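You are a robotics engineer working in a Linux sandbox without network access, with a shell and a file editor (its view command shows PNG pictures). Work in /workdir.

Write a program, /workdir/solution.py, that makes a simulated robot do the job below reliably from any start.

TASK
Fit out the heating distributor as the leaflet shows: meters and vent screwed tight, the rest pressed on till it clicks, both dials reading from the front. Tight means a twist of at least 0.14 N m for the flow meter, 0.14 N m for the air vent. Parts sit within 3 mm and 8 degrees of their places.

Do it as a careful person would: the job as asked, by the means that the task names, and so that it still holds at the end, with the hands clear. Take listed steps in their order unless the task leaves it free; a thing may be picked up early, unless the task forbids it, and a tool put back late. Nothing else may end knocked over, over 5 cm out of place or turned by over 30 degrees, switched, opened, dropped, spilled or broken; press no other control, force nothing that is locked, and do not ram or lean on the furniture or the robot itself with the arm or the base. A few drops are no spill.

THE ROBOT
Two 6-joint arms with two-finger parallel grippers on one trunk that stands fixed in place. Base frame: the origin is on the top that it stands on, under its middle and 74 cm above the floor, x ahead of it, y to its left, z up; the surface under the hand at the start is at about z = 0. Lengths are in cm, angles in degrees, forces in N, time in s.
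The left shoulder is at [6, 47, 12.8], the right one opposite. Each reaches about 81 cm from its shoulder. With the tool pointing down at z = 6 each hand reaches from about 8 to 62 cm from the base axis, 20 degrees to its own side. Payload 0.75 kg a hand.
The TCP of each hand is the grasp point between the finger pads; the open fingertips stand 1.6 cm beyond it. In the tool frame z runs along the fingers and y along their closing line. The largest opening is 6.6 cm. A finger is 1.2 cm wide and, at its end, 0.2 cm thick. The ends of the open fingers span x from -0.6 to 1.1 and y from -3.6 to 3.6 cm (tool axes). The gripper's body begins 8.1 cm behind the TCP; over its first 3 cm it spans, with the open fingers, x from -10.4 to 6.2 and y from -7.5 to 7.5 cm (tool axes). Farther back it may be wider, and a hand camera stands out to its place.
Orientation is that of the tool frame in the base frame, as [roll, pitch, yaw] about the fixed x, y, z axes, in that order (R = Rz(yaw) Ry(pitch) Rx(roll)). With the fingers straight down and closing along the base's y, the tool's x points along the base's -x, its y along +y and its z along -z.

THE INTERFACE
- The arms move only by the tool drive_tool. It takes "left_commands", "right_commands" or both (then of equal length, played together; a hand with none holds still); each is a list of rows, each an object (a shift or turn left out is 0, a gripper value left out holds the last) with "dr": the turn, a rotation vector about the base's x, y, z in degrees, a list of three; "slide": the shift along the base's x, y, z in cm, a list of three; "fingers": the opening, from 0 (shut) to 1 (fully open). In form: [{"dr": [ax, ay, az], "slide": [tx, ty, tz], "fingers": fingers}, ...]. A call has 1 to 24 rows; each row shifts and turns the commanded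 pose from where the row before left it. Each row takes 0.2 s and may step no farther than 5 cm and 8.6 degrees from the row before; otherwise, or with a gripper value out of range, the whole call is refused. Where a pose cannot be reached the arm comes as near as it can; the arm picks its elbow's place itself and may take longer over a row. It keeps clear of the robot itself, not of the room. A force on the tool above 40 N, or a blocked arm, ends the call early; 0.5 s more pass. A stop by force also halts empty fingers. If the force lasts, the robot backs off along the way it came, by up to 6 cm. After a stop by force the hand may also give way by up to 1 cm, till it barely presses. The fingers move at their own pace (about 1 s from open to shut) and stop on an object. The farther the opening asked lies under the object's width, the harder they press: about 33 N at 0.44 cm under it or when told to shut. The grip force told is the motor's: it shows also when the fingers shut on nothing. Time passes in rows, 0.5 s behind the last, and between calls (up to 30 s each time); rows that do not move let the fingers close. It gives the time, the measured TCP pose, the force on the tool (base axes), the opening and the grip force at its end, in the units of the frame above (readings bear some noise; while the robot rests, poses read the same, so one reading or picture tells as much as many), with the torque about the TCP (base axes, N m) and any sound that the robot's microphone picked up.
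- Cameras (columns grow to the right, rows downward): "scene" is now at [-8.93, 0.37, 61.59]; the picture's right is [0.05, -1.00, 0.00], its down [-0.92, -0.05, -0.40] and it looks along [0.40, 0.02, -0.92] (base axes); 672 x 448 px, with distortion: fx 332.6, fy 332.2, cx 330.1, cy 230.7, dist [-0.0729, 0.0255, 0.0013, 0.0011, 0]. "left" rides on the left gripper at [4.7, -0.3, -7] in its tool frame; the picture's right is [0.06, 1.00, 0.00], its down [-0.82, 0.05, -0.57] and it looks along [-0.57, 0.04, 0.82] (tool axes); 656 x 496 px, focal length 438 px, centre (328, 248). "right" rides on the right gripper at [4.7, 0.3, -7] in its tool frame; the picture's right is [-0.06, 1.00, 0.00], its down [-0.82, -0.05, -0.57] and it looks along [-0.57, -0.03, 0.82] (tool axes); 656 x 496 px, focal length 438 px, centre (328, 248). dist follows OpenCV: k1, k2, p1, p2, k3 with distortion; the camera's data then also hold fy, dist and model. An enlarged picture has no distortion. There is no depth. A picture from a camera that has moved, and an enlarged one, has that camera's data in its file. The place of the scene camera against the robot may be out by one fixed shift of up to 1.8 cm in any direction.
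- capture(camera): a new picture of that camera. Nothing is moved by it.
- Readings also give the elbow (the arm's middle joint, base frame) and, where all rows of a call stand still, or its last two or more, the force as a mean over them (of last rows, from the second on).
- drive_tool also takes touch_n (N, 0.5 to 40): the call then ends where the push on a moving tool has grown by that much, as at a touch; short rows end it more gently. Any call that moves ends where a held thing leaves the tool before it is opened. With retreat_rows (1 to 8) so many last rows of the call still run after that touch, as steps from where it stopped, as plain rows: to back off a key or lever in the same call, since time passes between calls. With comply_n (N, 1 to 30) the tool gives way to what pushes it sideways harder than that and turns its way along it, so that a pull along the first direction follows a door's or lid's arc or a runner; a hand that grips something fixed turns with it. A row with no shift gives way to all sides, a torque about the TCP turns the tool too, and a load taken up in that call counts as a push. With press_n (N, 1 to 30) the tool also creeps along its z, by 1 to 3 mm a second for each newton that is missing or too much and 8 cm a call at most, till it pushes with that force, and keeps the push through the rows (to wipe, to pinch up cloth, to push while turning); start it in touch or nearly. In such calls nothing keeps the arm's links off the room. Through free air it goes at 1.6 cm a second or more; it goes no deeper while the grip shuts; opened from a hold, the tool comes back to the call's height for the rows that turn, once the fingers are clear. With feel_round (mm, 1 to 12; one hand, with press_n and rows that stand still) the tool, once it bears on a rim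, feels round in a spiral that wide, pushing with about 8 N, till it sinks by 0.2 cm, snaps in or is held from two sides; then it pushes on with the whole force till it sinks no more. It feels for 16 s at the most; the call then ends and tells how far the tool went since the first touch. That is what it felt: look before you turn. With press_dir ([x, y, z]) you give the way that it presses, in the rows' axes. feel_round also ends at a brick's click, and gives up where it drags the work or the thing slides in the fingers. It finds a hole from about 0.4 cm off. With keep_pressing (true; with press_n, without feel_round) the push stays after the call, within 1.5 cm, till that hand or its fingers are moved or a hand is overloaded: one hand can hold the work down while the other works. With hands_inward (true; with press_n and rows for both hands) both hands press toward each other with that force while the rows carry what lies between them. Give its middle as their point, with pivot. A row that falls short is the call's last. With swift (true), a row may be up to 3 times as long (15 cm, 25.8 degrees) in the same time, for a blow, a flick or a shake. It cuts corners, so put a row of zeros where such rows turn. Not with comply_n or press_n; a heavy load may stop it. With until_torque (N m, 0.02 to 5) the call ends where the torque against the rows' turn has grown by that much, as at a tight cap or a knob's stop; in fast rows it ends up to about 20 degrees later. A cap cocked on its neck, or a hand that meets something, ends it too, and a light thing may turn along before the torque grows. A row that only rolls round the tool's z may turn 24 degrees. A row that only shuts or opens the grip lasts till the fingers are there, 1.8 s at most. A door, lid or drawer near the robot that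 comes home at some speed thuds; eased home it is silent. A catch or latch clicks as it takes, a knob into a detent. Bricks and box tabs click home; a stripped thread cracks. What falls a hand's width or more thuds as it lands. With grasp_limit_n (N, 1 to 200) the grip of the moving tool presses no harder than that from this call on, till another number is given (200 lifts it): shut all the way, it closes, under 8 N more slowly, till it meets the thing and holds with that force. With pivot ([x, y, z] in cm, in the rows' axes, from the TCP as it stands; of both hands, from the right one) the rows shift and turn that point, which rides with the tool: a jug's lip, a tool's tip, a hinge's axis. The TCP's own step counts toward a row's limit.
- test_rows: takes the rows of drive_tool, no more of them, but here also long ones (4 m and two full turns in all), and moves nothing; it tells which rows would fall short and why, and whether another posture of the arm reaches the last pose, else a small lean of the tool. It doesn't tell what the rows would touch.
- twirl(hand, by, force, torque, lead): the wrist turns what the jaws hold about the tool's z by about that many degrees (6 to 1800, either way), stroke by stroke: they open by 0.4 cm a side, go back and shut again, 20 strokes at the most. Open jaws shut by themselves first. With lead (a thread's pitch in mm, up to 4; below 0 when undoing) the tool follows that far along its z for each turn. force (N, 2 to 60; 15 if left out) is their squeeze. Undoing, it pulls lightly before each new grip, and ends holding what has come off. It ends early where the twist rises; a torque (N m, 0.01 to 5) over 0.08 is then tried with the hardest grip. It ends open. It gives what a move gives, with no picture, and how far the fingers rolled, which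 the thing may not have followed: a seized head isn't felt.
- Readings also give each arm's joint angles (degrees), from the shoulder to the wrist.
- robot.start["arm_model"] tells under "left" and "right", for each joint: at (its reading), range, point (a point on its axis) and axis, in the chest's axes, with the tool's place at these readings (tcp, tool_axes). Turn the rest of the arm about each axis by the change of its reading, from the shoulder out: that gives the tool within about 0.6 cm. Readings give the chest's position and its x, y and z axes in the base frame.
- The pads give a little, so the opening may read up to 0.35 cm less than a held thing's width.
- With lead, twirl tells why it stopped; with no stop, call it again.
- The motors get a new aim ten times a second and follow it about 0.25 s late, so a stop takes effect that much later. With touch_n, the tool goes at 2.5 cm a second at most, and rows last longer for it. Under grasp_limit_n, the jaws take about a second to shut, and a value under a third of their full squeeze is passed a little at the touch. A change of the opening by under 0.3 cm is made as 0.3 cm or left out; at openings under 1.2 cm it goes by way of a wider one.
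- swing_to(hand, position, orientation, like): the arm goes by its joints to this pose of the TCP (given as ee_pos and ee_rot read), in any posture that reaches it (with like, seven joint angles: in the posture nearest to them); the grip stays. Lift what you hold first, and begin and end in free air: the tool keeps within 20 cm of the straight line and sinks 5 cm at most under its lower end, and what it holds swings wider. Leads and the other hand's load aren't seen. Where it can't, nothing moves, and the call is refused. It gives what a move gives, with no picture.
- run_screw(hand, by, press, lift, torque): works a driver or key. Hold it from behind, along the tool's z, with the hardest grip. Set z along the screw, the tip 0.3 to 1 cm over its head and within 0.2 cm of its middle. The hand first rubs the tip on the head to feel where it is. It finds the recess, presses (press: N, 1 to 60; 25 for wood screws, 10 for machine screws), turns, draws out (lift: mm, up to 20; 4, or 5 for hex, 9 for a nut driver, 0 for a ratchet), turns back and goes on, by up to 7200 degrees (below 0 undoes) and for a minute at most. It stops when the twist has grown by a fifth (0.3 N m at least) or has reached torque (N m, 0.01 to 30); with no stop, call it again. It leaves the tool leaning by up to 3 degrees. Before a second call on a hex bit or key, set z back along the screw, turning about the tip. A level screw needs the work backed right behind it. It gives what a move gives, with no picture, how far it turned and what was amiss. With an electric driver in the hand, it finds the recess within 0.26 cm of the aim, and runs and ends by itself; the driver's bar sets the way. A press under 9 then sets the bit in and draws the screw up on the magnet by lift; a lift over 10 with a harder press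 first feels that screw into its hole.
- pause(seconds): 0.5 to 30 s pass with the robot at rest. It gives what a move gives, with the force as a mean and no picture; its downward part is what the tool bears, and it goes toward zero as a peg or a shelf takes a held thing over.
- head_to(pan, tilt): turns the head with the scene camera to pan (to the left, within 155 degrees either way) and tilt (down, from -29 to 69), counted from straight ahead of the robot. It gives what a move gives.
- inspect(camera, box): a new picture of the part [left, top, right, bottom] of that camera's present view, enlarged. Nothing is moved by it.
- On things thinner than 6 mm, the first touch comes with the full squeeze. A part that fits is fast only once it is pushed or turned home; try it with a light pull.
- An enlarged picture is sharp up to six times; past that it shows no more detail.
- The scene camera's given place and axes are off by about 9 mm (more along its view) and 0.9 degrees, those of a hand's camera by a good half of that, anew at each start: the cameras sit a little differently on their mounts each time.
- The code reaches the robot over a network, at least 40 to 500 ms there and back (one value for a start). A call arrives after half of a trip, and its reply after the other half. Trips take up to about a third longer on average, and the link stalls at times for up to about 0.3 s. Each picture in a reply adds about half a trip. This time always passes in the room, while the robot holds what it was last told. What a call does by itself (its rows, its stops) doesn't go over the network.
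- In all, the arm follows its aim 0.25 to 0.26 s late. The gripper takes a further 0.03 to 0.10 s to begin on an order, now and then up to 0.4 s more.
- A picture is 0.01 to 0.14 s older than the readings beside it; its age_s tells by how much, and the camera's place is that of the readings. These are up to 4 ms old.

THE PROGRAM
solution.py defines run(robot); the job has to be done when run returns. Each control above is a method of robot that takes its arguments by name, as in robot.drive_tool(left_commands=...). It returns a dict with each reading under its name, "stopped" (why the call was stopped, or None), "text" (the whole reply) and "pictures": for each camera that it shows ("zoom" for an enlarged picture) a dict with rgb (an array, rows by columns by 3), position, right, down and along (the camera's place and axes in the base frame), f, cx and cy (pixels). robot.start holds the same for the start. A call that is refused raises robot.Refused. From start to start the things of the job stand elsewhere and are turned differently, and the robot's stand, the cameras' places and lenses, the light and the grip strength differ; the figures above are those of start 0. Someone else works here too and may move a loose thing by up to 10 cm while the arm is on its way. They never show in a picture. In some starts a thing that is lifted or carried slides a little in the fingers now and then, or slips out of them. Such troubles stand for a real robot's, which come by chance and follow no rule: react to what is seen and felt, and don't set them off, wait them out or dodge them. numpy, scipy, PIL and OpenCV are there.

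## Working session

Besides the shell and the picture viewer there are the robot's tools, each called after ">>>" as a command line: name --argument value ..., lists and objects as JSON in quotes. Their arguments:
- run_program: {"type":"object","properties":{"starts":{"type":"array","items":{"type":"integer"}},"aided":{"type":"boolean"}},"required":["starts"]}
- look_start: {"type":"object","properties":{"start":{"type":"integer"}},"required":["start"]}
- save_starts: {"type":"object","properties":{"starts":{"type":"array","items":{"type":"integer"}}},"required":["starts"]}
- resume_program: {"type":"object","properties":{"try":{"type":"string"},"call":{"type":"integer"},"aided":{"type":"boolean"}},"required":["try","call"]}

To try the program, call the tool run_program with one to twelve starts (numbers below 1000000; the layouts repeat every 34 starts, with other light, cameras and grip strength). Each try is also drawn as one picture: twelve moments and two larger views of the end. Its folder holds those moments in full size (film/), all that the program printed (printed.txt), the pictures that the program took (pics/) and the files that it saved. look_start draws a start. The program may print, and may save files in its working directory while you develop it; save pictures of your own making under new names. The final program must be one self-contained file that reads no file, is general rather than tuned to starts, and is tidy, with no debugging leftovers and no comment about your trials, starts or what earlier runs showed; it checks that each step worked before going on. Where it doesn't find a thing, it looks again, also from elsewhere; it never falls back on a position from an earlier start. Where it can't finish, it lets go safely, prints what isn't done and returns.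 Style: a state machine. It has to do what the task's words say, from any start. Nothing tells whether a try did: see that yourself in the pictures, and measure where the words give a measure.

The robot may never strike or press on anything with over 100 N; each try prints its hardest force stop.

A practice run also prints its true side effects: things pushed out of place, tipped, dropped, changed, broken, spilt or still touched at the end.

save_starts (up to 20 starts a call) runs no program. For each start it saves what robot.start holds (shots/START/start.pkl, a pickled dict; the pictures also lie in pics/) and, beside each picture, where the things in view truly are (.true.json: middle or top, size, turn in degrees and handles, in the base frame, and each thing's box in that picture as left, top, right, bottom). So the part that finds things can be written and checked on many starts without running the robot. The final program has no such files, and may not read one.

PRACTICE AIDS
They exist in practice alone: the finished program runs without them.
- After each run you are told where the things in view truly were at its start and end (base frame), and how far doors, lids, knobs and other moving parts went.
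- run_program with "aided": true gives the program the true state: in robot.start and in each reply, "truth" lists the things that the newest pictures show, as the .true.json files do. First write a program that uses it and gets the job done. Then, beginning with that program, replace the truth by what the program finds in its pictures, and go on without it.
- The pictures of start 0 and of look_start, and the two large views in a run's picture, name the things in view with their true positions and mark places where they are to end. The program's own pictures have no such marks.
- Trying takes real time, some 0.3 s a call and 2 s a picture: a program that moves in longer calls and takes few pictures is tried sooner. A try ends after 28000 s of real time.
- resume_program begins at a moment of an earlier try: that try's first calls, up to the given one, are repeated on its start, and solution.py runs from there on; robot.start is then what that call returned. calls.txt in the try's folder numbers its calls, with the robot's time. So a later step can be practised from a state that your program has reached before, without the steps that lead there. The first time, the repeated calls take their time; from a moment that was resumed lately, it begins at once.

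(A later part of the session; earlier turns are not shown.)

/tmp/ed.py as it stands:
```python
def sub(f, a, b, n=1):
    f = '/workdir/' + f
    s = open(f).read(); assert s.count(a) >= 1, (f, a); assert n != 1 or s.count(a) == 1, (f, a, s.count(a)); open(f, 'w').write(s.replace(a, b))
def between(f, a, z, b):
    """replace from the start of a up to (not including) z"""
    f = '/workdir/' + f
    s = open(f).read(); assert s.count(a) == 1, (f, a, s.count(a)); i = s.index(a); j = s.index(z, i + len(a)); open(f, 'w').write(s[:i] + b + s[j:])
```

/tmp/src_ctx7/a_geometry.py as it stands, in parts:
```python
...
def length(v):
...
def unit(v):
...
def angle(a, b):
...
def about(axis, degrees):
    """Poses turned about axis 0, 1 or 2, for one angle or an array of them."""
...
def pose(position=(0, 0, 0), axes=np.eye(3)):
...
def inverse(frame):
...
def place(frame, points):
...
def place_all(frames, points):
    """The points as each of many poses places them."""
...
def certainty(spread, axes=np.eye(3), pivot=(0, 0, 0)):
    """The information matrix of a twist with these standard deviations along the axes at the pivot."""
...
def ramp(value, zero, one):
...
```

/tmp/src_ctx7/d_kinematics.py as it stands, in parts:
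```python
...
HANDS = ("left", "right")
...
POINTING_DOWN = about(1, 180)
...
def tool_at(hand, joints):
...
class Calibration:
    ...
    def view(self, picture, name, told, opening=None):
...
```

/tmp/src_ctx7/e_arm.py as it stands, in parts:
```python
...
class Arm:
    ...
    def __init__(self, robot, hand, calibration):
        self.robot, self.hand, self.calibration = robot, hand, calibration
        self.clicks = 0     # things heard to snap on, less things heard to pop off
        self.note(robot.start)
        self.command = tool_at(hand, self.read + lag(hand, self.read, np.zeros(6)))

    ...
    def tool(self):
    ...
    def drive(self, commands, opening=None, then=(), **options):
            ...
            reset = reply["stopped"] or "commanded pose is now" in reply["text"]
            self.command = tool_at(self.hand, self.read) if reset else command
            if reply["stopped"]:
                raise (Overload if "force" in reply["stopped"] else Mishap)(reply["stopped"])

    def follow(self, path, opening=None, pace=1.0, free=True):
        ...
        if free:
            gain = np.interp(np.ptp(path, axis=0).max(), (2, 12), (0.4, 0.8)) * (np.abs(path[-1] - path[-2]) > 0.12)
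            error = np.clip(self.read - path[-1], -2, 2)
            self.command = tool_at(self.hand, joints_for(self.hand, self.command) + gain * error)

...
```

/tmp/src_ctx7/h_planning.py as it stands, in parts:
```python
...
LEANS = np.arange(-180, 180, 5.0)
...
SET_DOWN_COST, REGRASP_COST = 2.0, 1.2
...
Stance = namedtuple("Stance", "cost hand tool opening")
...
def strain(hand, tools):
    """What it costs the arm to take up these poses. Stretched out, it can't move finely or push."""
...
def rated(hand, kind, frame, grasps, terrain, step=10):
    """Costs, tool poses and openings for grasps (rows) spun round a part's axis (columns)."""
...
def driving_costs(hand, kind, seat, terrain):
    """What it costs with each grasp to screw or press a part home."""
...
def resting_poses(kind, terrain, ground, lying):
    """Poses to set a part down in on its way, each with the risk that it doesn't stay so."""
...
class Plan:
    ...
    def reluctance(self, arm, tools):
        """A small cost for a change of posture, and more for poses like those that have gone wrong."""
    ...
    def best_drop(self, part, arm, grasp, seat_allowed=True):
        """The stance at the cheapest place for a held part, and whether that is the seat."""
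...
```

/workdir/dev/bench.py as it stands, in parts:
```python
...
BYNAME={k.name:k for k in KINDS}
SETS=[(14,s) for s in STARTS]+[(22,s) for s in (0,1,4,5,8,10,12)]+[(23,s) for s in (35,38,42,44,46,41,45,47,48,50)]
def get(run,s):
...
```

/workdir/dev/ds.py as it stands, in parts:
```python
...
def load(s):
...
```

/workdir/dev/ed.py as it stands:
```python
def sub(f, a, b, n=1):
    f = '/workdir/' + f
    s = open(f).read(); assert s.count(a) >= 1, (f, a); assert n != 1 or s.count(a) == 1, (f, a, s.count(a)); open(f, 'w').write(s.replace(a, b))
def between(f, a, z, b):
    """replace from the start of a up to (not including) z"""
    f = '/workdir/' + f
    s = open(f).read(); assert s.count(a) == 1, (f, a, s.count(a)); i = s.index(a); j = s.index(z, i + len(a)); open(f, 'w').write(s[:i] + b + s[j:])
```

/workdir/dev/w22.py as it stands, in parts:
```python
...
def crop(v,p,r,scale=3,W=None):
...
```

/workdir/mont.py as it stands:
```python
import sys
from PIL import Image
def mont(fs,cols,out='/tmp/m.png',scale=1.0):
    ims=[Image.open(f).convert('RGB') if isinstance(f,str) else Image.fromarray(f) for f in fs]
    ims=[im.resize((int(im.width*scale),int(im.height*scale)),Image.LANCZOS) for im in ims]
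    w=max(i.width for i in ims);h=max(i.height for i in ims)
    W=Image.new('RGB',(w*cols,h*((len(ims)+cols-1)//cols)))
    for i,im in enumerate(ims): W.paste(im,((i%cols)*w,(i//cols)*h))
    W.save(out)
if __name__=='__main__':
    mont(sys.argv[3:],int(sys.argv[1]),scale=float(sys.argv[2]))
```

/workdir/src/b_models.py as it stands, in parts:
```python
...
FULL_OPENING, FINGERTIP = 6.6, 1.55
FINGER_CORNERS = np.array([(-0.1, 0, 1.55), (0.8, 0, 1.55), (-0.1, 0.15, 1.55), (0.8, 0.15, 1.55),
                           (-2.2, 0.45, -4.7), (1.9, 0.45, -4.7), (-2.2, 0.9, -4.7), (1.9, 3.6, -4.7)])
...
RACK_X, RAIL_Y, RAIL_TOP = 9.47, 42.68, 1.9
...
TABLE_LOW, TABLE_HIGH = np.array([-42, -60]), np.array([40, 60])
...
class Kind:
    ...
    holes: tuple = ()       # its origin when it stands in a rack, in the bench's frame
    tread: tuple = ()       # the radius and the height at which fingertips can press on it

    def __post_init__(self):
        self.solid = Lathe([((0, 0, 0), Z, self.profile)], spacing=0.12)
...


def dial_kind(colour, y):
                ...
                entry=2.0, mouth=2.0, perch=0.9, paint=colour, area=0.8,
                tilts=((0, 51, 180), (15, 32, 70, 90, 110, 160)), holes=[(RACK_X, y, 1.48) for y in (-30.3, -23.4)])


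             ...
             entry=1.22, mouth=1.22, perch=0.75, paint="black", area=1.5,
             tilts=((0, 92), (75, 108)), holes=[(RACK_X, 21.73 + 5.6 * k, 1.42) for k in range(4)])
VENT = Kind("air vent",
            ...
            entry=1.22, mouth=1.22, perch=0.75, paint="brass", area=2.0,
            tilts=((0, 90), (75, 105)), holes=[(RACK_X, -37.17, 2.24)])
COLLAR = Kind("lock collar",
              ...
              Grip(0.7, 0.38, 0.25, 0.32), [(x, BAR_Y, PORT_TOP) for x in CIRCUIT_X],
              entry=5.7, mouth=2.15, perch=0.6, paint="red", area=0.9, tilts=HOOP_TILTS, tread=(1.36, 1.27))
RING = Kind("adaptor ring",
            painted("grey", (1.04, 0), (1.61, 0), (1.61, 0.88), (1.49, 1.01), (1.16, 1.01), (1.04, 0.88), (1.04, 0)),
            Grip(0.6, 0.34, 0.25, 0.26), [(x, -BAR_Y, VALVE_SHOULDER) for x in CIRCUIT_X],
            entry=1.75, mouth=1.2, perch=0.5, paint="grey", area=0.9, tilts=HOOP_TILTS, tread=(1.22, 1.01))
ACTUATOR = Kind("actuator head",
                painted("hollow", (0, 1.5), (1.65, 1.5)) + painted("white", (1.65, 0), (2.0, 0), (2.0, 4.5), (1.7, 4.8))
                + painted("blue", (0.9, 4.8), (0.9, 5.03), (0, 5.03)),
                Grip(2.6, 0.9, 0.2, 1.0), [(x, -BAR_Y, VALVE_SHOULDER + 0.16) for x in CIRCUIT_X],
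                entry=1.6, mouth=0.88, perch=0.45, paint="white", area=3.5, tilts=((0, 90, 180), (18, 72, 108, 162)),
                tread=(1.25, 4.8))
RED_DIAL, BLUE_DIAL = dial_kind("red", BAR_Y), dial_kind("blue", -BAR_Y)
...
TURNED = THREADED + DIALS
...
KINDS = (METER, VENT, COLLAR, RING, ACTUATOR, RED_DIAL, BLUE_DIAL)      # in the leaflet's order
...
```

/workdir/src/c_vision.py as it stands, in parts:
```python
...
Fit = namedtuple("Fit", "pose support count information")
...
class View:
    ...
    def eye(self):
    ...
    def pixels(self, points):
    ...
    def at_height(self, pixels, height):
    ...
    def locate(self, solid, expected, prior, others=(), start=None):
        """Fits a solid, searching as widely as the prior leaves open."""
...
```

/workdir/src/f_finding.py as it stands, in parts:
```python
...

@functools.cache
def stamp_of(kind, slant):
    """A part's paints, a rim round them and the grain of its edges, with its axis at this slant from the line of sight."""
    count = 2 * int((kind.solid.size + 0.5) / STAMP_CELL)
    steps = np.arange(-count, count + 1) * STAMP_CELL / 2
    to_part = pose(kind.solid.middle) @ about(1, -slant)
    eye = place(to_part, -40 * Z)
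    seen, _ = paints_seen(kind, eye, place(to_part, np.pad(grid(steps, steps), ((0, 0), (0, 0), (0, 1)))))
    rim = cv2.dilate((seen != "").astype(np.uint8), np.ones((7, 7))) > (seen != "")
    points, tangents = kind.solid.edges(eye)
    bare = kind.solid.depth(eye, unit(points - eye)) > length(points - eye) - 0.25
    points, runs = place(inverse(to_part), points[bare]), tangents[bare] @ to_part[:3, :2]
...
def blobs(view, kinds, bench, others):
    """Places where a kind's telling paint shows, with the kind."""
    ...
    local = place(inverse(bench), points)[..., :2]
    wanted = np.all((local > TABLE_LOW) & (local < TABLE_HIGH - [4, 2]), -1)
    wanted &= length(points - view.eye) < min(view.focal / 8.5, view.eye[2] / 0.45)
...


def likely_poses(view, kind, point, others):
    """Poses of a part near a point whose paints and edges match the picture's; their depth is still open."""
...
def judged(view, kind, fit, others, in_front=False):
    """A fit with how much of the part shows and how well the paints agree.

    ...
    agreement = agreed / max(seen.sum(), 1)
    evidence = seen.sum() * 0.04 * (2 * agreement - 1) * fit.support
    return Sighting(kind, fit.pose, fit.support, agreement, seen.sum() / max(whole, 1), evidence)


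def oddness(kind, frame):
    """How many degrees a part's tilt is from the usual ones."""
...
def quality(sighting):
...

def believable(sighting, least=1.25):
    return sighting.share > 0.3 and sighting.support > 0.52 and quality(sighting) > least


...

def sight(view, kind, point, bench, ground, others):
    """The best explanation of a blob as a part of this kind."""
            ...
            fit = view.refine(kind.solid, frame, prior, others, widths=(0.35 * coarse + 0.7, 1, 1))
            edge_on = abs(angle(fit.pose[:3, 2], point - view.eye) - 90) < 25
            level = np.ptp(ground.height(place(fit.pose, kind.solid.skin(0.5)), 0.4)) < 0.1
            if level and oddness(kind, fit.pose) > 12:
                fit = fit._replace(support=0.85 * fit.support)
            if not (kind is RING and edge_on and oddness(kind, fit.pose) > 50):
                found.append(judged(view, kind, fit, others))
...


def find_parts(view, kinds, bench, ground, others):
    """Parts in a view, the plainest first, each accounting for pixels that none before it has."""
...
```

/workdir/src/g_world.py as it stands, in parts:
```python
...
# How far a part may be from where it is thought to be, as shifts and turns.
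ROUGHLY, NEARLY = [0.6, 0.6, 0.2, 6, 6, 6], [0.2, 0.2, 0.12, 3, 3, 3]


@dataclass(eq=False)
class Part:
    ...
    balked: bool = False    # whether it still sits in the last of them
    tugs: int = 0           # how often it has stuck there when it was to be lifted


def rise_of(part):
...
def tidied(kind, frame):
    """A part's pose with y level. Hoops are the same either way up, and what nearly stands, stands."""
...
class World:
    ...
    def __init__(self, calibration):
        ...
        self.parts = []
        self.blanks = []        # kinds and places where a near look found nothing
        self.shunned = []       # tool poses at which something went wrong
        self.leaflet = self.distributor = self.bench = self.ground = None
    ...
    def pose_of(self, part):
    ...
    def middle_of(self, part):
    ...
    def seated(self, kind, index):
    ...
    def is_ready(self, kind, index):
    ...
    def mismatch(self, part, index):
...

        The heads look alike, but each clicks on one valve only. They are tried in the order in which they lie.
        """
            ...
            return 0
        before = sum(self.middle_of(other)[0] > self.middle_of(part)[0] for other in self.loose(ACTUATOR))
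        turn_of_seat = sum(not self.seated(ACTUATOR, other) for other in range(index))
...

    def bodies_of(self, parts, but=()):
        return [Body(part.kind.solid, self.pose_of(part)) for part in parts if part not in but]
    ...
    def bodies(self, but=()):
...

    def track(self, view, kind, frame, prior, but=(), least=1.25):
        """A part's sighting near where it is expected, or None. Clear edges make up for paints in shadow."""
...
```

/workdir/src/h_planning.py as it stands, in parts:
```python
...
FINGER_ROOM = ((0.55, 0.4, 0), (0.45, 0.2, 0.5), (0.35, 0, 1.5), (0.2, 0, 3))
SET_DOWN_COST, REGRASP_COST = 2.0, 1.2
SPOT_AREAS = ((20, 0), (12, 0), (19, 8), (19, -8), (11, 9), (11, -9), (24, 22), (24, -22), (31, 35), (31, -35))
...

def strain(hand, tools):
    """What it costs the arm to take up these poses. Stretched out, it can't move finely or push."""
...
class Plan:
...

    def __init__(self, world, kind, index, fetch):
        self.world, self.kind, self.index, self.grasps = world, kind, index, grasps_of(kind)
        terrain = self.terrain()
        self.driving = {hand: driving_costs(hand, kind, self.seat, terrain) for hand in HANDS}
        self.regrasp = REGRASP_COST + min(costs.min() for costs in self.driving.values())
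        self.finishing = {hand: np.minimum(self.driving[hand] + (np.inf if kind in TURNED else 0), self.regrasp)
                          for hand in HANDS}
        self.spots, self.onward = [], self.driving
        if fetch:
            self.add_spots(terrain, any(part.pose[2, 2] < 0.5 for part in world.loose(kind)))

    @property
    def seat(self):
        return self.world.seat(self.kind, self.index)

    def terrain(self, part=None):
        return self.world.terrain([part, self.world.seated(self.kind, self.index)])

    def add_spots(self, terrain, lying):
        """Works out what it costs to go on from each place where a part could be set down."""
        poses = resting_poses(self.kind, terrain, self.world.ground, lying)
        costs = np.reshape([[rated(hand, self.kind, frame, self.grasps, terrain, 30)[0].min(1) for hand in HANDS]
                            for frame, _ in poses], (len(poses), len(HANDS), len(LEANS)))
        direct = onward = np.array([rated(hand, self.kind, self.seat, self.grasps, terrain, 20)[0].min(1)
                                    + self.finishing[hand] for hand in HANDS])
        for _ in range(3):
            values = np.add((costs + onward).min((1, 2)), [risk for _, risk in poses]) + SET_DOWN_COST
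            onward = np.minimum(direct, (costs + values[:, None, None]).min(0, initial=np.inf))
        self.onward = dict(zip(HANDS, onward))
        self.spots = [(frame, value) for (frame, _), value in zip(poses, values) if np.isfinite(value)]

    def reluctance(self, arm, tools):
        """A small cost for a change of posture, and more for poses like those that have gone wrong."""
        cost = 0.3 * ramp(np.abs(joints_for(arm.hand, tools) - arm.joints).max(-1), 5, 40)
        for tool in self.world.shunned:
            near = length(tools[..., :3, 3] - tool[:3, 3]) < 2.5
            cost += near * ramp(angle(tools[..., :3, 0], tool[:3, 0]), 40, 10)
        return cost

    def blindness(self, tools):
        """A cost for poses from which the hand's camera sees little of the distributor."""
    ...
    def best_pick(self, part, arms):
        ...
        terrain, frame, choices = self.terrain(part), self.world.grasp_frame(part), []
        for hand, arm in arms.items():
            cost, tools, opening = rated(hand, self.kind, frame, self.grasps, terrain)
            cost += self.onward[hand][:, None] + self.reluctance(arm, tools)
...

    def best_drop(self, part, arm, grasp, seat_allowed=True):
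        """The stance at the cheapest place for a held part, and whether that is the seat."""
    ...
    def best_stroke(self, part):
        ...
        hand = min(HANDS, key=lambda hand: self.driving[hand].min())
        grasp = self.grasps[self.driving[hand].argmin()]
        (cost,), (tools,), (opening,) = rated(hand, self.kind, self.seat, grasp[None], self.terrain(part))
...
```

View /tmp/m.png

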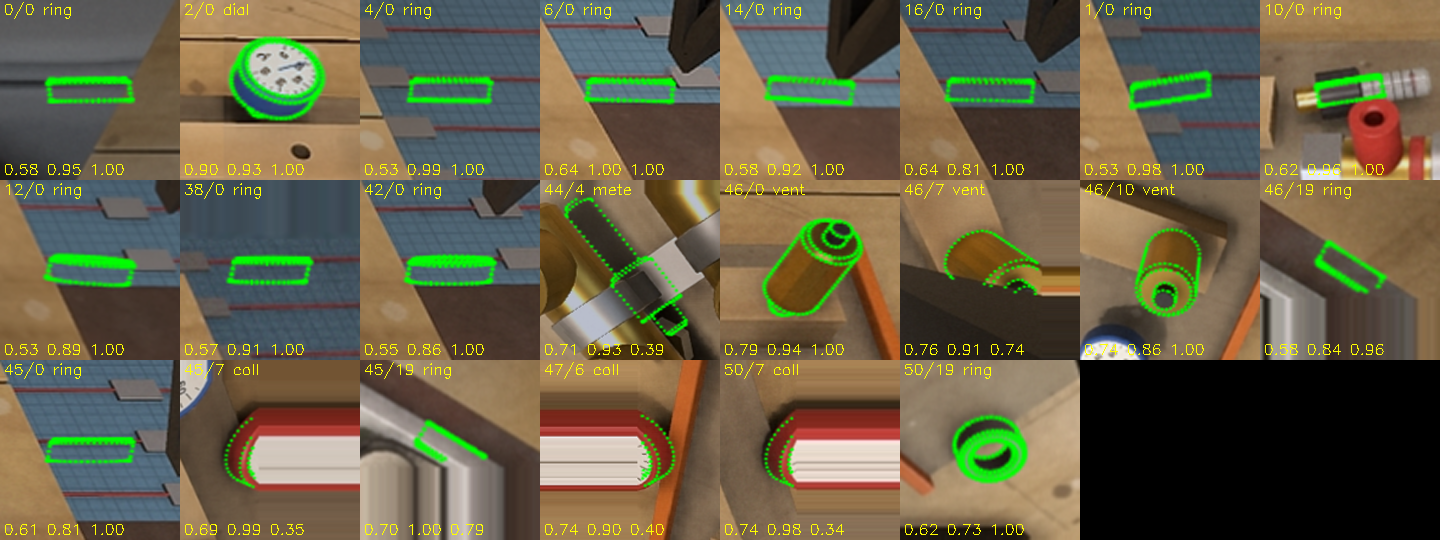

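```bash
cd /workdir/dev && cat > /tmp/q.py <<'EOF'
from bench import *
FN,FP=pickle.load(open('/tmp/errs.pkl','rb')); c={}
for f in FP:
    if f[3]!='adaptor ring': continue
    if f[:2] not in c: c={f[:2]:get(*f[:2])}
    W,views,lab,G=c[f[:2]]; v=views[f[2]]
    print(f[1],f[2],f[4].round(0),place(inverse(W.bench),f[4]).round(0),'tilt %.0f'%angle(f[5][1][:3,2],Z),'view %.0f'%angle(f[5][1][:3,2],f[4]-v.eye))
L=pickle.load(open('labels.pkl','rb')); P=[]
for run,s in SETS[:19]:
    W,views,lab,G=get(run,s); P+=[place(inverse(W.bench),place(G,l[1])) for l in lab]
P=np.array(P); print(P.min(0),P.max(0))
EOF
cp /tmp/q.py q.py; python3 q.py; python3 errs.py fn
```

```text
0 0 [55. 65.  1.] [23. 60.  1.] tilt 45 view 90
0 0 [ 54. -58.   2.] [ 24. -63.   2.] tilt 44 view 93
2 0 [ 45. -65.   2.] [ 12. -61.   2.] tilt 46 view 91
4 0 [ 53. -57.   1.] [ 20. -62.   1.] tilt 47 view 89
4 0 [ 70. -58.   1.] [ 37. -63.   1.] tilt 35 view 92
6 0 [ 43. -66.   2.] [ 10. -61.   2.] tilt 50 view 90
14 0 [ 45. -65.   2.] [ 11. -61.   2.] tilt 48 view 90
16 0 [ 52. -67.   1.] [ 21. -61.   1.] tilt 43 view 92
16 0 [ 42. -67.   2.] [ 11. -61.   2.] tilt 50 view 90
0 0 [55. 65.  1.] [22. 61.  1.] tilt 45 view 90
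1 0 [ 62. -57.   2.] [ 30. -61.   2.] tilt 47 view 89
4 0 [ 65. -57.   1.] [ 33. -62.   1.] tilt 39 view 91
10 0 [43. 11.  3.] [10. 16.  3.] tilt 48 view 90
12 0 [ 42. -66.   2.] [  9. -60.   2.] tilt 43 view 95
38 0 [ 70. -58.   1.] [ 37. -63.   1.] tilt 36 view 92
38 15 [-3. -8.  1.] [-36. -13.   1.] tilt 41 view 86
42 0 [ 41. -66.   2.] [  9. -61.   2.] tilt 44 view 96
46 17 [19. 57.  1.] [-14.  62.   1.] tilt 39 view 90
46 19 [31. 54.  1.] [-1. 59.  1.] tilt 43 view 90
45 0 [ 46. -66.   2.] [ 13. -61.   2.] tilt 47 view 92
45 0 [ 67. -66.   1.] [ 34. -61.   1.] tilt 37 view 91
45 17 [20. 57.  1.] [-12.  62.   1.] tilt 38 view 91
45 19 [35. 56.  1.] [ 4. 61.  1.] tilt 41 view 89
47 0 [ 44. -66.   1.] [ 10. -61.   1.] tilt 44 view 93
47 17 [20. 57.  1.] [-13.  62.   1.] tilt 39 view 91
50 19 [17. 35.  1.] [-17.  40.   1.] tilt 2 view 131
[-29.84 -44.53   0.6 ] [20.46 48.11  5.2 ]
```

View /tmp/m.png

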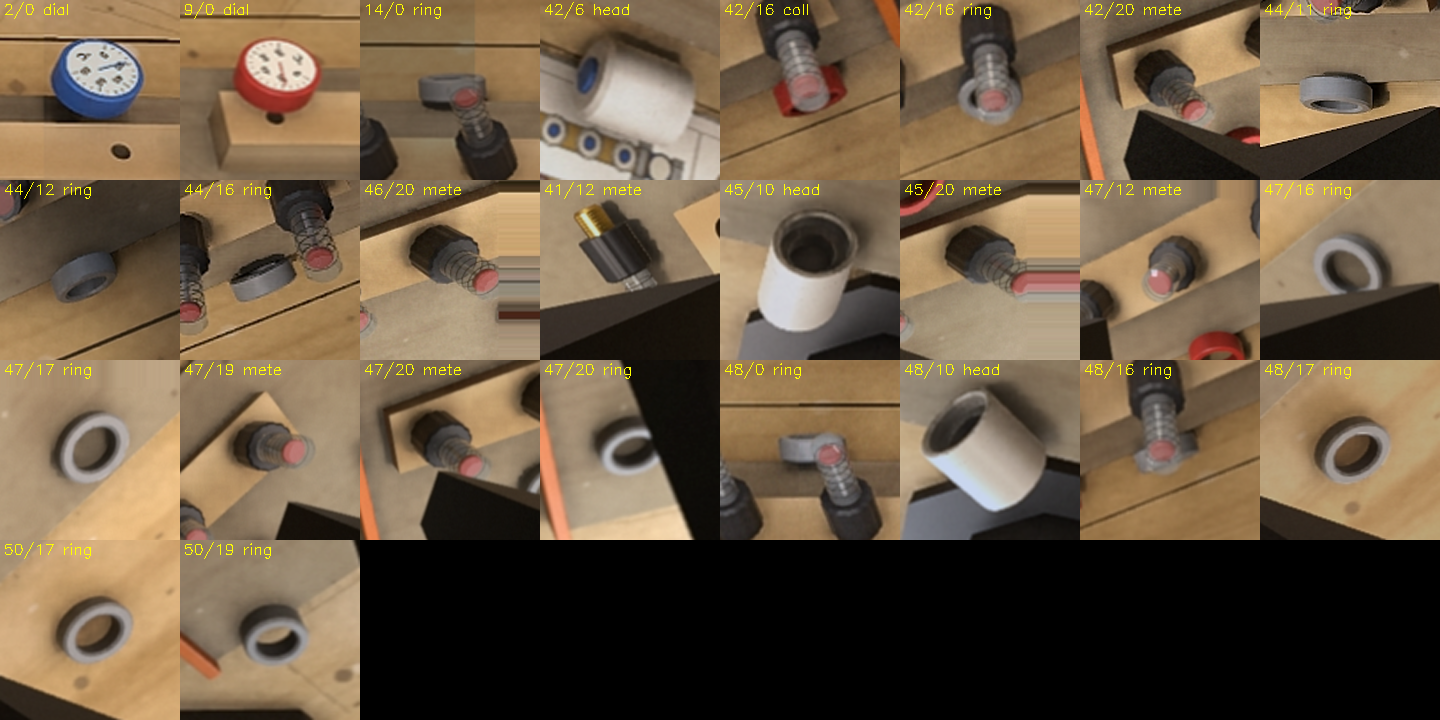

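```bash
cd /workdir/dev && cat > e1.py <<'EOF'
from ed import *
F='src/f_finding.py'
sub(F,'''            edge_on = abs(angle(fit.pose[:3, 2], point - view.eye) - 90) < 25
''','''            edge_on = abs(angle(fit.pose[:3, 2], point - view.eye) - 90) < min(25, oddness(kind, fit.pose) / 3)
''')
sub(F,"            if not (kind is RING and edge_on and oddness(kind, fit.pose) > 50):","            if not (kind is RING and edge_on):")
sub(F,"np.all((local > TABLE_LOW) & (local < TABLE_HIGH - [4, 2]), -1)","np.all((local > TABLE_LOW + [0, 2]) & (local < TABLE_HIGH - [4, 2]), -1)")
EOF
python3 e1.py; cat > q.py <<'EOF'
from bench import *
FN,FP=pickle.load(open('/tmp/errs.pkl','rb')); c={}
import bench
for f in FN:
    if (f[1],f[2]) not in ((48,17),(50,17),(47,17),(9,0),(45,10),(47,12),(44,12)): continue
    if f[:2] not in c: c={f[:2]:get(*f[:2])}
    W,views,lab,G=c[f[:2]]; v=views[f[2]]; kind=BYNAME[f[3]]; oth=W.bodies()
    B=[p for k,p in blobs(v,[kind],W.bench,oth) if length(np.cross(p-v.eye,unit(f[4]-v.eye)))<3]
    print(f[1],f[2],f[3],f[4].round(1),'blobs',len(B))
    for p in B or [v.at_height(v.pixels(f[4]),2.5)]:
        L=likely_poses(v,kind,p,oth); s=sight(v,kind,p,W.bench,W.ground,oth)
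        print('   ',len(L),s and (s[2:5],place(s.pose,kind.solid.middle).round(1)))
EOF
python3 q.py
```

```text
9 0 red dial [ 42.7 -28.    5. ] blobs 2
    3 ((np.float64(0.7585830931471683), np.float64(0.8950754963932708), np.float64(1.0)), array([ 44.5, -28.9,   3.1]))
    3 ((np.float64(0.7651342744282938), np.float64(0.8947465305511182), np.float64(1.0)), array([ 44.4, -28.9,   3.1]))
44 12 adaptor ring [47.8 30.3  1.5] blobs 1
    6 ((np.float64(0.7311095764861844), np.float64(0.8889318825542063), np.float64(1.0)), array([48.1, 29.8,  1.6]))
45 10 actuator head [ 18.8 -39.8   3.2] blobs 0
    3 ((np.float64(0.744064519159478), np.float64(0.8212761512169471), np.float64(0.4678030303030303)), array([ 18.2, -39.7,   3.1]))
47 12 flow meter [42.5 22.3  4.8] blobs 1
    1 None
47 17 adaptor ring [20.6 19.6  1.8] blobs 1
    6 None
48 17 adaptor ring [12.4 21.2  0.5] blobs 1
    6 None
50 17 adaptor ring [12.2 21.4  0.4] blobs 1
    6 None
```

```bash
cd /workdir/dev && cat > q.py <<'EOF'
from bench import *
import lib
FN,FP=pickle.load(open('/tmp/errs.pkl','rb')); c={}; ims=[]
for f in FN:
    if (f[1],f[2]) not in ((48,17),(50,17),(47,17),(47,12)): continue
    if f[:2] not in c: c={f[:2]:get(*f[:2])}
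    W,views,lab,G=c[f[:2]]; v=views[f[2]]; kind=BYNAME[f[3]]; oth=W.bodies()
    B=[p for k,p in blobs(v,[kind],W.bench,oth) if length(np.cross(p-v.eye,unit(f[4]-v.eye)))<3]
    L=[]; j0=lib.judged
    lib.judged=lambda *a,**k:(L.append(j0(*a,**k)),L[-1])[1]
    lib.sight(v,kind,B[0],W.bench,W.ground,oth); lib.judged=j0
    print(f[1],f[2],f[4].round(1),length(f[4]-v.eye).round(),v.gain)
    for s in L[:4]: print('   ',np.round(s[2:5],2),place(s.pose,kind.solid.middle).round(1),angle(s.pose[:3,2],Z).round())
    W.parts=[Part(kind,max(L,key=quality).pose)]; ims.append(crop(v,f[4],4.5,4,W))
cv2.imwrite('/tmp/m.png',np.hstack(ims))
EOF
python3 q.py
```

```text
47 12 [42.5 22.3  4.8] 25.0 [0.89 0.84 0.76]
    [0.54 0.56 1.  ] [42.4 22.6  5.8] 1.0
    [0.63 0.59 1.  ] [42.5 22.3  4.8] 0.0
47 17 [20.6 19.6  1.8] 31.0 [0.77 0.75 0.7 ]
    [0.51 0.76 1.  ] [20.6 19.5  1.7] 2.0
    [0.51 0.74 1.  ] [20.6 19.5  1.8] 3.0
    [0.33 0.73 1.  ] [21.1 19.7  2.5] 38.0
    [0.34 0.74 1.  ] [21.  19.7  2.5] 35.0
48 17 [12.4 21.2  0.5] 38.0 [1.36 1.39 1.41]
    [0.67 0.57 1.  ] [12.2 21.1  0.4] 1.0
    [0.43 0.48 1.  ] [12.8 21.2  1.2] 38.0
    [0.42 0.52 1.  ] [13.  21.2  1.6] 59.0
    [0.67 0.57 1.  ] [12.2 21.1  0.4] 1.0
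50 17 [12.2 21.4  0.4] 37.0 [0.93 0.94 0.93]
    [0.65 0.59 1.  ] [11.9 21.3  0.4] 1.0
    [0.41 0.48 1.  ] [12.7 21.3  1.2] 40.0
    [0.43 0.45 1.  ] [12.7 21.3  1. ] 17.0
    [0.42 0.52 1.  ] [12.8 21.3  1.6] 63.0
```

View /tmp/m.png

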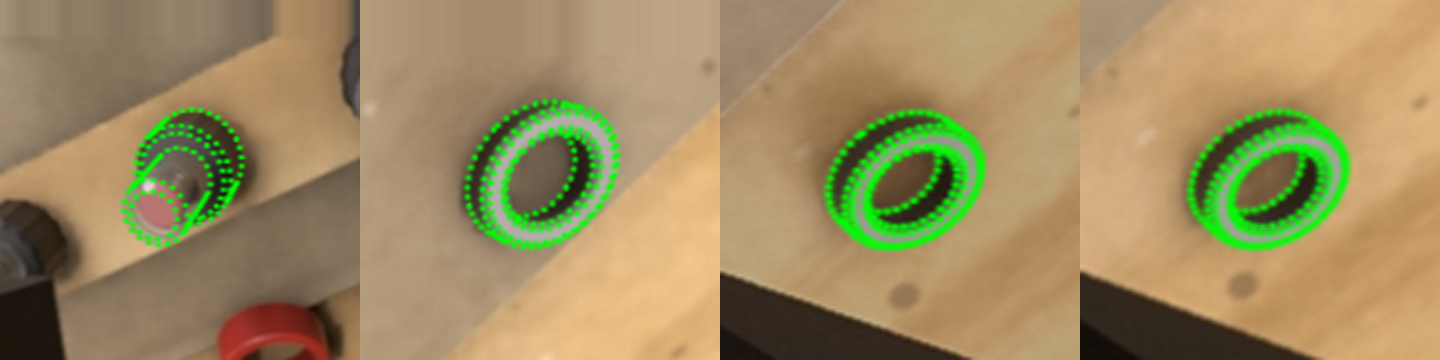

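```bash
cd /workdir/dev && cp -r ../src /tmp/src_ctx9 && cat > e1.py <<'EOF'
from ed import *
F='src/f_finding.py'
sub(F,"evidence = seen.sum() * 0.04 * (2 * agreement - 1) * fit.support","evidence = seen.sum() * 0.04 * max(2 * agreement - 1, 0.1) * fit.support")
between(F,"def believable(","def sight(",'''def believable(sighting):
    return sighting.share > 0.3 and sighting.support > 0.52 and quality(sighting) > 1.25


def recognisable(sighting):
    """Whether a part is there that was expected to be. Clear edges make up for paints in shadow or glare."""
    return sighting.share > 0.25 and sighting.support > 0.48 and 2 * sighting.support + sighting.agreement > 1.7


def merit(sighting):
    return sighting.evidence * max(quality(sighting) - 0.8, 0.05)


''')

F='src/b_models.py'
sub(F,'''    tread: tuple = ()       # the radius and the height at which fingertips can press on it
''','''    tread: tuple = ()       # the radius and the height at which fingertips can press on it
    spares: tuple = ()      # heights and depths of poorer grips, for where the usual one has no room
''')
sub(F,'''holes=[(RACK_X, y, 1.48) for y in (-30.3, -23.4)])''','''holes=[(RACK_X, y, 1.48) for y in (-30.3, -23.4)],
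                spares=((2.6, 0.35),))''')
sub(F,'''holes=[(RACK_X, 21.73 + 5.6 * k, 1.42) for k in range(4)])''','''holes=[(RACK_X, 21.73 + 5.6 * k, 1.42) for k in range(4)],
             spares=((2.45, 0.35), (1.7, 0.4), (4.5, 0.4), (6.0, 0.4)))''')
sub(F,'''holes=[(RACK_X, -37.17, 2.24)])''','''holes=[(RACK_X, -37.17, 2.24)], spares=((3.3, 0.4), (1.9, 0.4), (4.4, 0.4)))''')
sub(F,"tread=(1.25, 4.8))","tread=(1.25, 4.8), spares=((2.6, 0.45), (1.0, 0.45), (4.0, 0.45)))")
sub(F,"tread=(1.36, 1.27)","tread=(1.45, 1.27)")

F='src/e_arm.py'
sub(F,'''        self.clicks = 0     # things heard to snap on, less things heard to pop off
''','''        self.clicks = 0     # things heard to snap on, less things heard to pop off
        self.adrift = False     # whether the robot has changed the commanded pose since the last free move
''')
sub(F,'''            self.command = tool_at(self.hand, self.read) if reset else command
''','''            self.command = tool_at(self.hand, self.read) if reset else command
            self.adrift |= bool(reset)
''')
sub(F,'''            gain = np.interp(np.ptp(path, axis=0).max(), (2, 12), (0.4, 0.8)) * (np.abs(path[-1] - path[-2]) > 0.12)
            error = np.clip(self.read - path[-1], -2, 2)
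''','''            gain = 1.0 if self.adrift else np.interp(np.ptp(path, axis=0).max(), (2, 12), (0.4, 0.8))
            error = np.clip(self.read - path[-1], -2, 2) * (np.abs(path[-1] - path[-2]) > 0.12)
            self.adrift = False
''')

F='src/g_world.py'
sub(F,'''ROUGHLY, NEARLY = [0.6, 0.6, 0.2, 6, 6, 6], [0.2, 0.2, 0.12, 3, 3, 3]
''','''ROUGHLY, NEARLY = [0.6, 0.6, 0.2, 6, 6, 6], [0.2, 0.2, 0.12, 3, 3, 3]
SEATED, COCKED = [0.15, 0.15, 0.3, 4, 4, 4], [0.3, 0.3, 0.8, 10, 10, 4]
''')
sub(F,'''    tugs: int = 0           # how often it has stuck there when it was to be lifted
''','''    tugs: int = 0           # how often it has stuck there when it was to be lifted
    first_x: float = 0.0    # how far ahead it lay when it was first seen
''')
sub(F,'''        self.blanks = []        # kinds and places where a near look found nothing
''','''        self.gone = []          # parts that weren't found again
        self.blanks = []        # kinds and places where a near look found nothing
''')
sub(F,'''They are tried in the order in which they lie.''','''They are tried in the order in which they lay.''')
sub(F,'''before = sum(self.middle_of(other)[0] > self.middle_of(part)[0] for other in self.loose(ACTUATOR))''','''before = sum(other.first_x > part.first_x for other in self.loose(ACTUATOR))''')
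sub(F,'''    def bodies_of(self, parts, but=()):''','''    def urgency(self, part):
        """A part that lies near the seats gets harder to reach as they fill."""
        seats = place(self.distributor, part.kind.seats)
        return 8 * ramp(length((seats - self.middle_of(part))[:, :2]).min(), 14, 10)

    def neighbours(self, part, reach):
        """The loose parts round this one, the nearest first."""
        apart = {other: length(self.middle_of(other) - self.middle_of(part))
                 for other in self.parts if other.seat is None and other is not part}
        return sorted((other for other in apart if apart[other] < reach), key=apart.get)

    def bodies_of(self, parts, but=()):''')
s=open('/workdir/'+F).read(); i=s.index("    def track(self")
open('/workdir/'+F,'w').write(s[:i]+'''    def track(self, view, part, frame, spread, axes=np.eye(3), pivot=None):
        """Fits a part near a pose. It may have shifted along the axes and turned about the pivot, or its middle."""
        others, solid = self.occluders([part]), part.kind.solid
        pivot = place(frame, solid.middle) if pivot is None else pivot
        fit = view.locate(solid, frame, certainty(spread, axes, pivot - frame[:3, 3]), others)
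        return judged(view, part.kind, fit, others, in_front=True)

    def spot(self, view, part, spread, afresh=False):
        """Looks for a part near its place and takes over what is seen; `afresh`, however it may be turned."""
        frame = self.pose_of(part)
        found = [self.track(view, part, frame, spread)]
        if afresh and part.seat is None:
            fresh = sight(view, part.kind, self.middle_of(part), self.bench, self.ground, self.bodies([part]))
            found += [self.track(view, part, fresh.pose, NEARLY)] if fresh else []
        elif afresh and not (recognisable(found[0]) and found[0].support > 0.6):
            tilts = [np.eye(4), *(pose(0.5 * Z) @ about(2, way) @ about(1, 22) for way in range(0, 360, 72))]
            found += [self.track(view, part, frame @ tilt, COCKED) for tilt in tilts]
        best = max(filter(recognisable, found), key=merit, default=None)
        if best:
            part.trust = quality(best) + 0.3
            part.pose = tidied(part.kind, best.pose) if part.seat is None else inverse(self.distributor) @ best.pose
        return best is not None

    def spot_held(self, view, part, tool, grasp, slack):
        """The pose of a part in the fingers, or None. It may have slid by about `slack` cm, or swung."""
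        def seen(swing, spread):
            frame = tool @ pose(Z) @ about(1, swing) @ pose(-Z) @ inverse(grasp)
            return self.track(view, part, frame, [spread, 0.04, spread, 1, min(18 * spread, 9), 1],
                              tool[:3, :3], place(tool, Z))

        def likeness(sighting):
            return sighting.support + 0.2 * (sighting.agreement + sighting.share)

        best = seen(0, slack)
        if best.support < 0.68:
            other = max((seen(swing, 0.7) for swing in (0, 14, -14, 30, -30)), key=likeness)
            best = other if likeness(other) > likeness(best) + 0.05 else best
        return best.pose if recognisable(best) or best.support > 0.55 and best.share > 0.2 else None

    def forget(self, part):
        self.parts.remove(part)
        self.gone.append(part)
        self.blanks.append((part.kind, self.middle_of(part)))

    def is_gone(self, view, part):
        """Whether the part's place shows clearly, and without it."""
        fit = Fit(self.pose_of(part), 1.0, 0, None)
        sighting = judged(view, part.kind, fit, self.occluders([part]), in_front=True)
        return sighting.share > 0.6 and sighting.agreement < 0.35

    def missing(self, kind):
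        return len(kind.seats) - sum(part.kind is kind for part in self.parts)

    def check_neighbours(self, view, part):
        """Brings the loose parts round this one up to date, and notices ones that were hidden."""
        for other in self.neighbours(part, 12):
            if not self.spot(view, other, ROUGHLY) and self.is_gone(view, other):
                self.forget(other)
        self.fill_in(view)

    def admit(self, part):
        """Takes in a part that has been seen, unless near looks have shown that place to be empty."""
        middle = self.middle_of(part)
        part.trust -= 0.3 * sum(kind is part.kind and length(point - middle) < 1.5 for kind, point in self.blanks)
        if part.trust > 1.15:
            self.parts.append(part)
            former = next((old for old in reversed(self.gone) if old.kind is part.kind), None)
            part.first_x, part.refused = (former.first_x, former.refused) if former else (middle[0], ())
            self.gone = [old for old in self.gone if old is not former]

    def check_seats(self, view):
        """Notices parts that have fallen into seats, or that were given up there too soon."""
        for kind, index in {(part.kind, index) for part in self.gone for index in range(len(part.kind.seats))}:
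            if self.missing(kind) > 0 and self.is_ready(kind, index) and not self.seated(kind, index):
                sighting = self.track(view, Part(kind, None), self.seat(kind, index) @ pose(0.3 * Z), SEATED)
                if believable(sighting) and sighting.agreement > 0.6:
                    self.admit(Part(kind, inverse(self.distributor) @ sighting.pose, quality(sighting) + 0.2, index))

    def fill_in(self, view):
        """Looks for the parts that are missing, leaving the known ones as they are."""
        self.check_seats(view)
        for found in find_parts(view, [kind for kind in KINDS if self.missing(kind) > 0],
                                self.bench, self.ground, self.bodies()):
            if self.missing(found.kind) > 0 and not self.twin_of(found):
                self.admit(Part(found.kind, tidied(found.kind, found.pose), quality(found)))

    def twin_of(self, sighting):
        middle = place(sighting.pose, sighting.kind.solid.middle)
        return next((part for part in self.loose(sighting.kind) if length(self.middle_of(part) - middle) < 2), None)

    def survey(self, view):
        """Brings all the loose parts up to date with a view of the whole table."""
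        loose, fresh = [part for part in self.parts if part.seat is None], []
        self.check_seats(view)
        for found in find_parts(view, KINDS, self.bench, self.ground, self.bodies(loose)):
            twin = self.twin_of(found)
            if twin in loose:
                loose.remove(twin)
                if twin.trust < quality(found) + 0.1 or not self.spot(view, twin, NEARLY):
                    twin.pose, twin.trust = tidied(found.kind, found.pose), quality(found)
            else:
                fresh.append(Part(found.kind, tidied(found.kind, found.pose), quality(found)))
        for part in loose:
            if self.is_gone(view, part):
                self.parts.remove(part)
                self.gone.append(part)
        for part in fresh:
            self.admit(part)
        for kind in KINDS:
            for part in sorted(self.loose(kind), key=lambda part: part.trust)[:max(-self.missing(kind), 0)]:
                self.parts.remove(part)


''')

F='src/h_planning.py'
sub(F,"SET_DOWN_COST, REGRASP_COST = 2.0, 1.2","SET_DOWN_COST, REGRASP_COST, SPARE_COST, PUT_AWAY_COST = 2.0, 1.2, 2.5, 25.0")
between(F,"@functools.cache\ndef grasps_of","def strain(",'''@functools.cache
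def grasps_of(kind, spare=()):
    """The grasps at each lean, for the usual grip or a spare one."""
    height, depth, offset, floor = *(spare or kind.grip[:2]), *kind.grip[2:]
    grasps = pose(Z * height) @ about(1, LEANS) @ POINTING_DOWN @ pose((-offset, 0, depth - FINGERTIP))
    lowest = place_all(grasps, FINGER_CORNERS[:2])[..., 2].min(1)
    grasps[:, 2, 3] += np.maximum(floor - lowest, 0) * (np.abs(LEANS) <= 65)
    return grasps


''')
between(F,"    def __init__(self, world, kind, index, fetch):","    def reluctance(",'''    def __init__(self, world, kind, index, fetch):
        self.world, self.kind, self.index = world, kind, index
        terrain = self.terrain()
        self.driving = {hand: driving_costs(hand, kind, self.seat, terrain) for hand in HANDS}
        self.regrasp = REGRASP_COST + min(costs.min() for costs in self.driving.values())
        self.finishing = {hand: np.minimum(self.driving[hand] + (np.inf if kind in TURNED else 0), self.regrasp)
                          for hand in HANDS}
        self.spots, self.onward = [], {(): self.driving}
        self.spares = kind.spares if fetch else ()
        if fetch:
            self.add_spots(terrain, any(part.pose[2, 2] < 0.5 for part in world.loose(kind)))

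    @property
    def seat(self):
        return self.world.seat(self.kind, self.index)

    def terrain(self, part=None):
        return self.world.terrain([part, self.world.seated(self.kind, self.index)])

    def costs_at(self, frame, terrain, spare=(), step=30):
        """What it costs each hand, at each lean, to hold a part at this pose."""
        return np.array([rated(hand, self.kind, frame, grasps_of(self.kind, spare), terrain, step)[0].min(1)
                         for hand in HANDS])

    def direct(self, terrain, spare=()):
        return self.costs_at(self.seat, terrain, spare, 20) + [self.finishing[hand] for hand in HANDS]

    def add_spots(self, terrain, lying):
        """Works out what it costs to go on from each place where a part could be set down."""
        poses = resting_poses(self.kind, terrain, self.world.ground, lying)
        costs = np.reshape([self.costs_at(frame, terrain) for frame, _ in poses], (-1, len(HANDS), len(LEANS)))
        direct = onward = self.direct(terrain)
        for _ in range(3):
            values = np.add((costs + onward).min((1, 2)), [risk for _, risk in poses]) + SET_DOWN_COST
            onward = np.minimum(direct, (costs + values[:, None, None]).min(0, initial=np.inf))
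        self.onward[()] = dict(zip(HANDS, np.minimum(onward, PUT_AWAY_COST)))
        self.spots = [(frame, value) for (frame, _), value in zip(poses, values) if np.isfinite(value)]

    def onward_with(self, spare):
        """What it costs each hand, at each lean, to go on with a part that it holds."""
        if spare not in self.onward:
            terrain = self.terrain()
            ways = [self.direct(terrain, spare),
                    *(self.costs_at(frame, terrain, spare) + value for frame, value in self.spots)]
            self.onward[spare] = dict(zip(HANDS, np.minimum(np.min(ways, 0), PUT_AWAY_COST) + SPARE_COST))
        return self.onward[spare]

''')
between(F,"        for hand, arm in arms.items():\n            cost, tools, opening = rated(hand, self.kind, frame, self.grasps","    def best_drop(",'''        for spare, (hand, arm) in itertools.product([(), *self.spares], arms.items()):
            cost, tools, opening = rated(hand, self.kind, frame, grasps_of(self.kind, spare), terrain)
            if not spare or cost.min() + SPARE_COST + self.regrasp < min(stance.cost for stance in choices):
                cost += self.onward_with(spare)[hand][:, None] + self.reluctance(arm, tools)
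                best = np.unravel_index(cost.argmin(), cost.shape)
                choices.append(Stance(cost[best], hand, tools[best], opening[best]))
            if len(choices) == len(arms) and min(stance.cost for stance in choices) < self.regrasp + 8:
                break
        return min(choices, key=lambda stance: stance.cost)

''')
sub(F,"grasp = self.grasps[self.driving[hand].argmin()]","grasp = grasps_of(self.kind)[self.driving[hand].argmin()]")
EOF
python3 e1.py; cat t_plan.py | head -30; grep -h "cost" ../runs/021_start*/log.txt | grep ^APPROACH | sed -E "s/.*\('([a-z ]+)'.*cost ([0-9.inf]+).*/\1 \2/" | python3 -c "
import sys,collections,numpy as np
d=collections.defaultdict(list)
for l in sys.stdin:
    *n,c=l.split(); d[' '.join(n)].append(float(c))
for k,v in d.items(): print(k,len(v),np.percentile(v,[5,25,50,75,95]).round(1))"
```

```text
from ds import *
class FA:
    def __init__(s,h): s.hand=h; s.joints=joints_for(h,PARKED[h])
def world_of(s):
    d,cal,v,hv=quick(s); W=World(cal); W.learn_sites(v); W.find_leaflet(v); W.survey(v); return W
def lean_of(frame,tool): return LEANS[nearest_lean(inverse(frame)@tool)]
if __name__=='__main__':
  for s in [int(a) for a in sys.argv[1:]] or STARTS:
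    W=world_of(s); arms={h:FA(h) for h in HANDS}; out=[]; t0=time.time(); n=0
    for kind in KINDS:
        supply=SHOULDER["left" if sum(p.pose[1,3] for p in W.loose(kind))>0 else "right"]
        for i in sorted(range(len(kind.seats)),key=lambda i:-length(W.seat(kind,i)[:3,3]-supply)):
            txt=kind.name.split()[-1][:3]+':'
            for step in range(5):
                if not W.loose(kind): txt+='none'; break
                P=Plan(W,kind,i); n+=1; st,part=min([(P.best_pick(p,arms),p) for p in W.loose(kind)],key=lambda c:c[0].cost)
                if np.isinf(st.cost): txt+='INF(%s tilt %d)'%(W.middle_of(part)[:2].round(),angle(part.pose[:3,2],Z)); W.parts.remove(part); break
                g=squared_up(inverse(W.grasp_frame(part))@st.tool); d,seat=P.best_drop(part,arms[st.hand],g)
                txt+='%s%d[%d/%d]'%(st.hand[0].upper(),round(st.cost),angle(st.tool[:3,2],-Z),angle(d.tool[:3,2],-Z) if d.tool is not None else -1)
                if np.isinf(d.cost): txt+='NODROP'; W.parts.remove(part); break
                if seat:
                    W.parts.remove(part); h=min(HANDS,key=lambda h:P.driving[h].min()); l=LEANS[P.driving[h].argmin()]
                    txt+='!' if P.finishing[st.hand][nearest_lean(g)]<P.regrasp else h[0]+('%d'%l if l else '')
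                    if kind in TURNED: txt+='(%d)'%np.ptp(P.best_stroke(None)[2])
                    break
                part.pose=tidied(kind,d.tool@inverse(g)); txt+='>' if part.pose[2,2]>0.9 else '~'
            W.parts.append(Part(kind,pose(kind.seats[i]),seat=i,home=True)); out.append(txt)
    print(s,'%.0fs/%d'%(time.time()-t0,n),' '.join(out))
flow meter 33 [2.7 3.8 4.1 5.9 9. ]
air vent 13 [2.5 2.6 4.3 4.3 7.8]
lock collar 44 [3.3 3.7 5.3 5.8 6.5]
adaptor ring 48 [0.3 0.5 1.6 2.3 3.7]
actuator head 85 [0.1 1.  5.1 6.6 9. ]
red dial 12 [3.  3.  3.7 5.5 5.5]
blue dial 10 [2.8 3.3 3.4 4.9 8.7]
```

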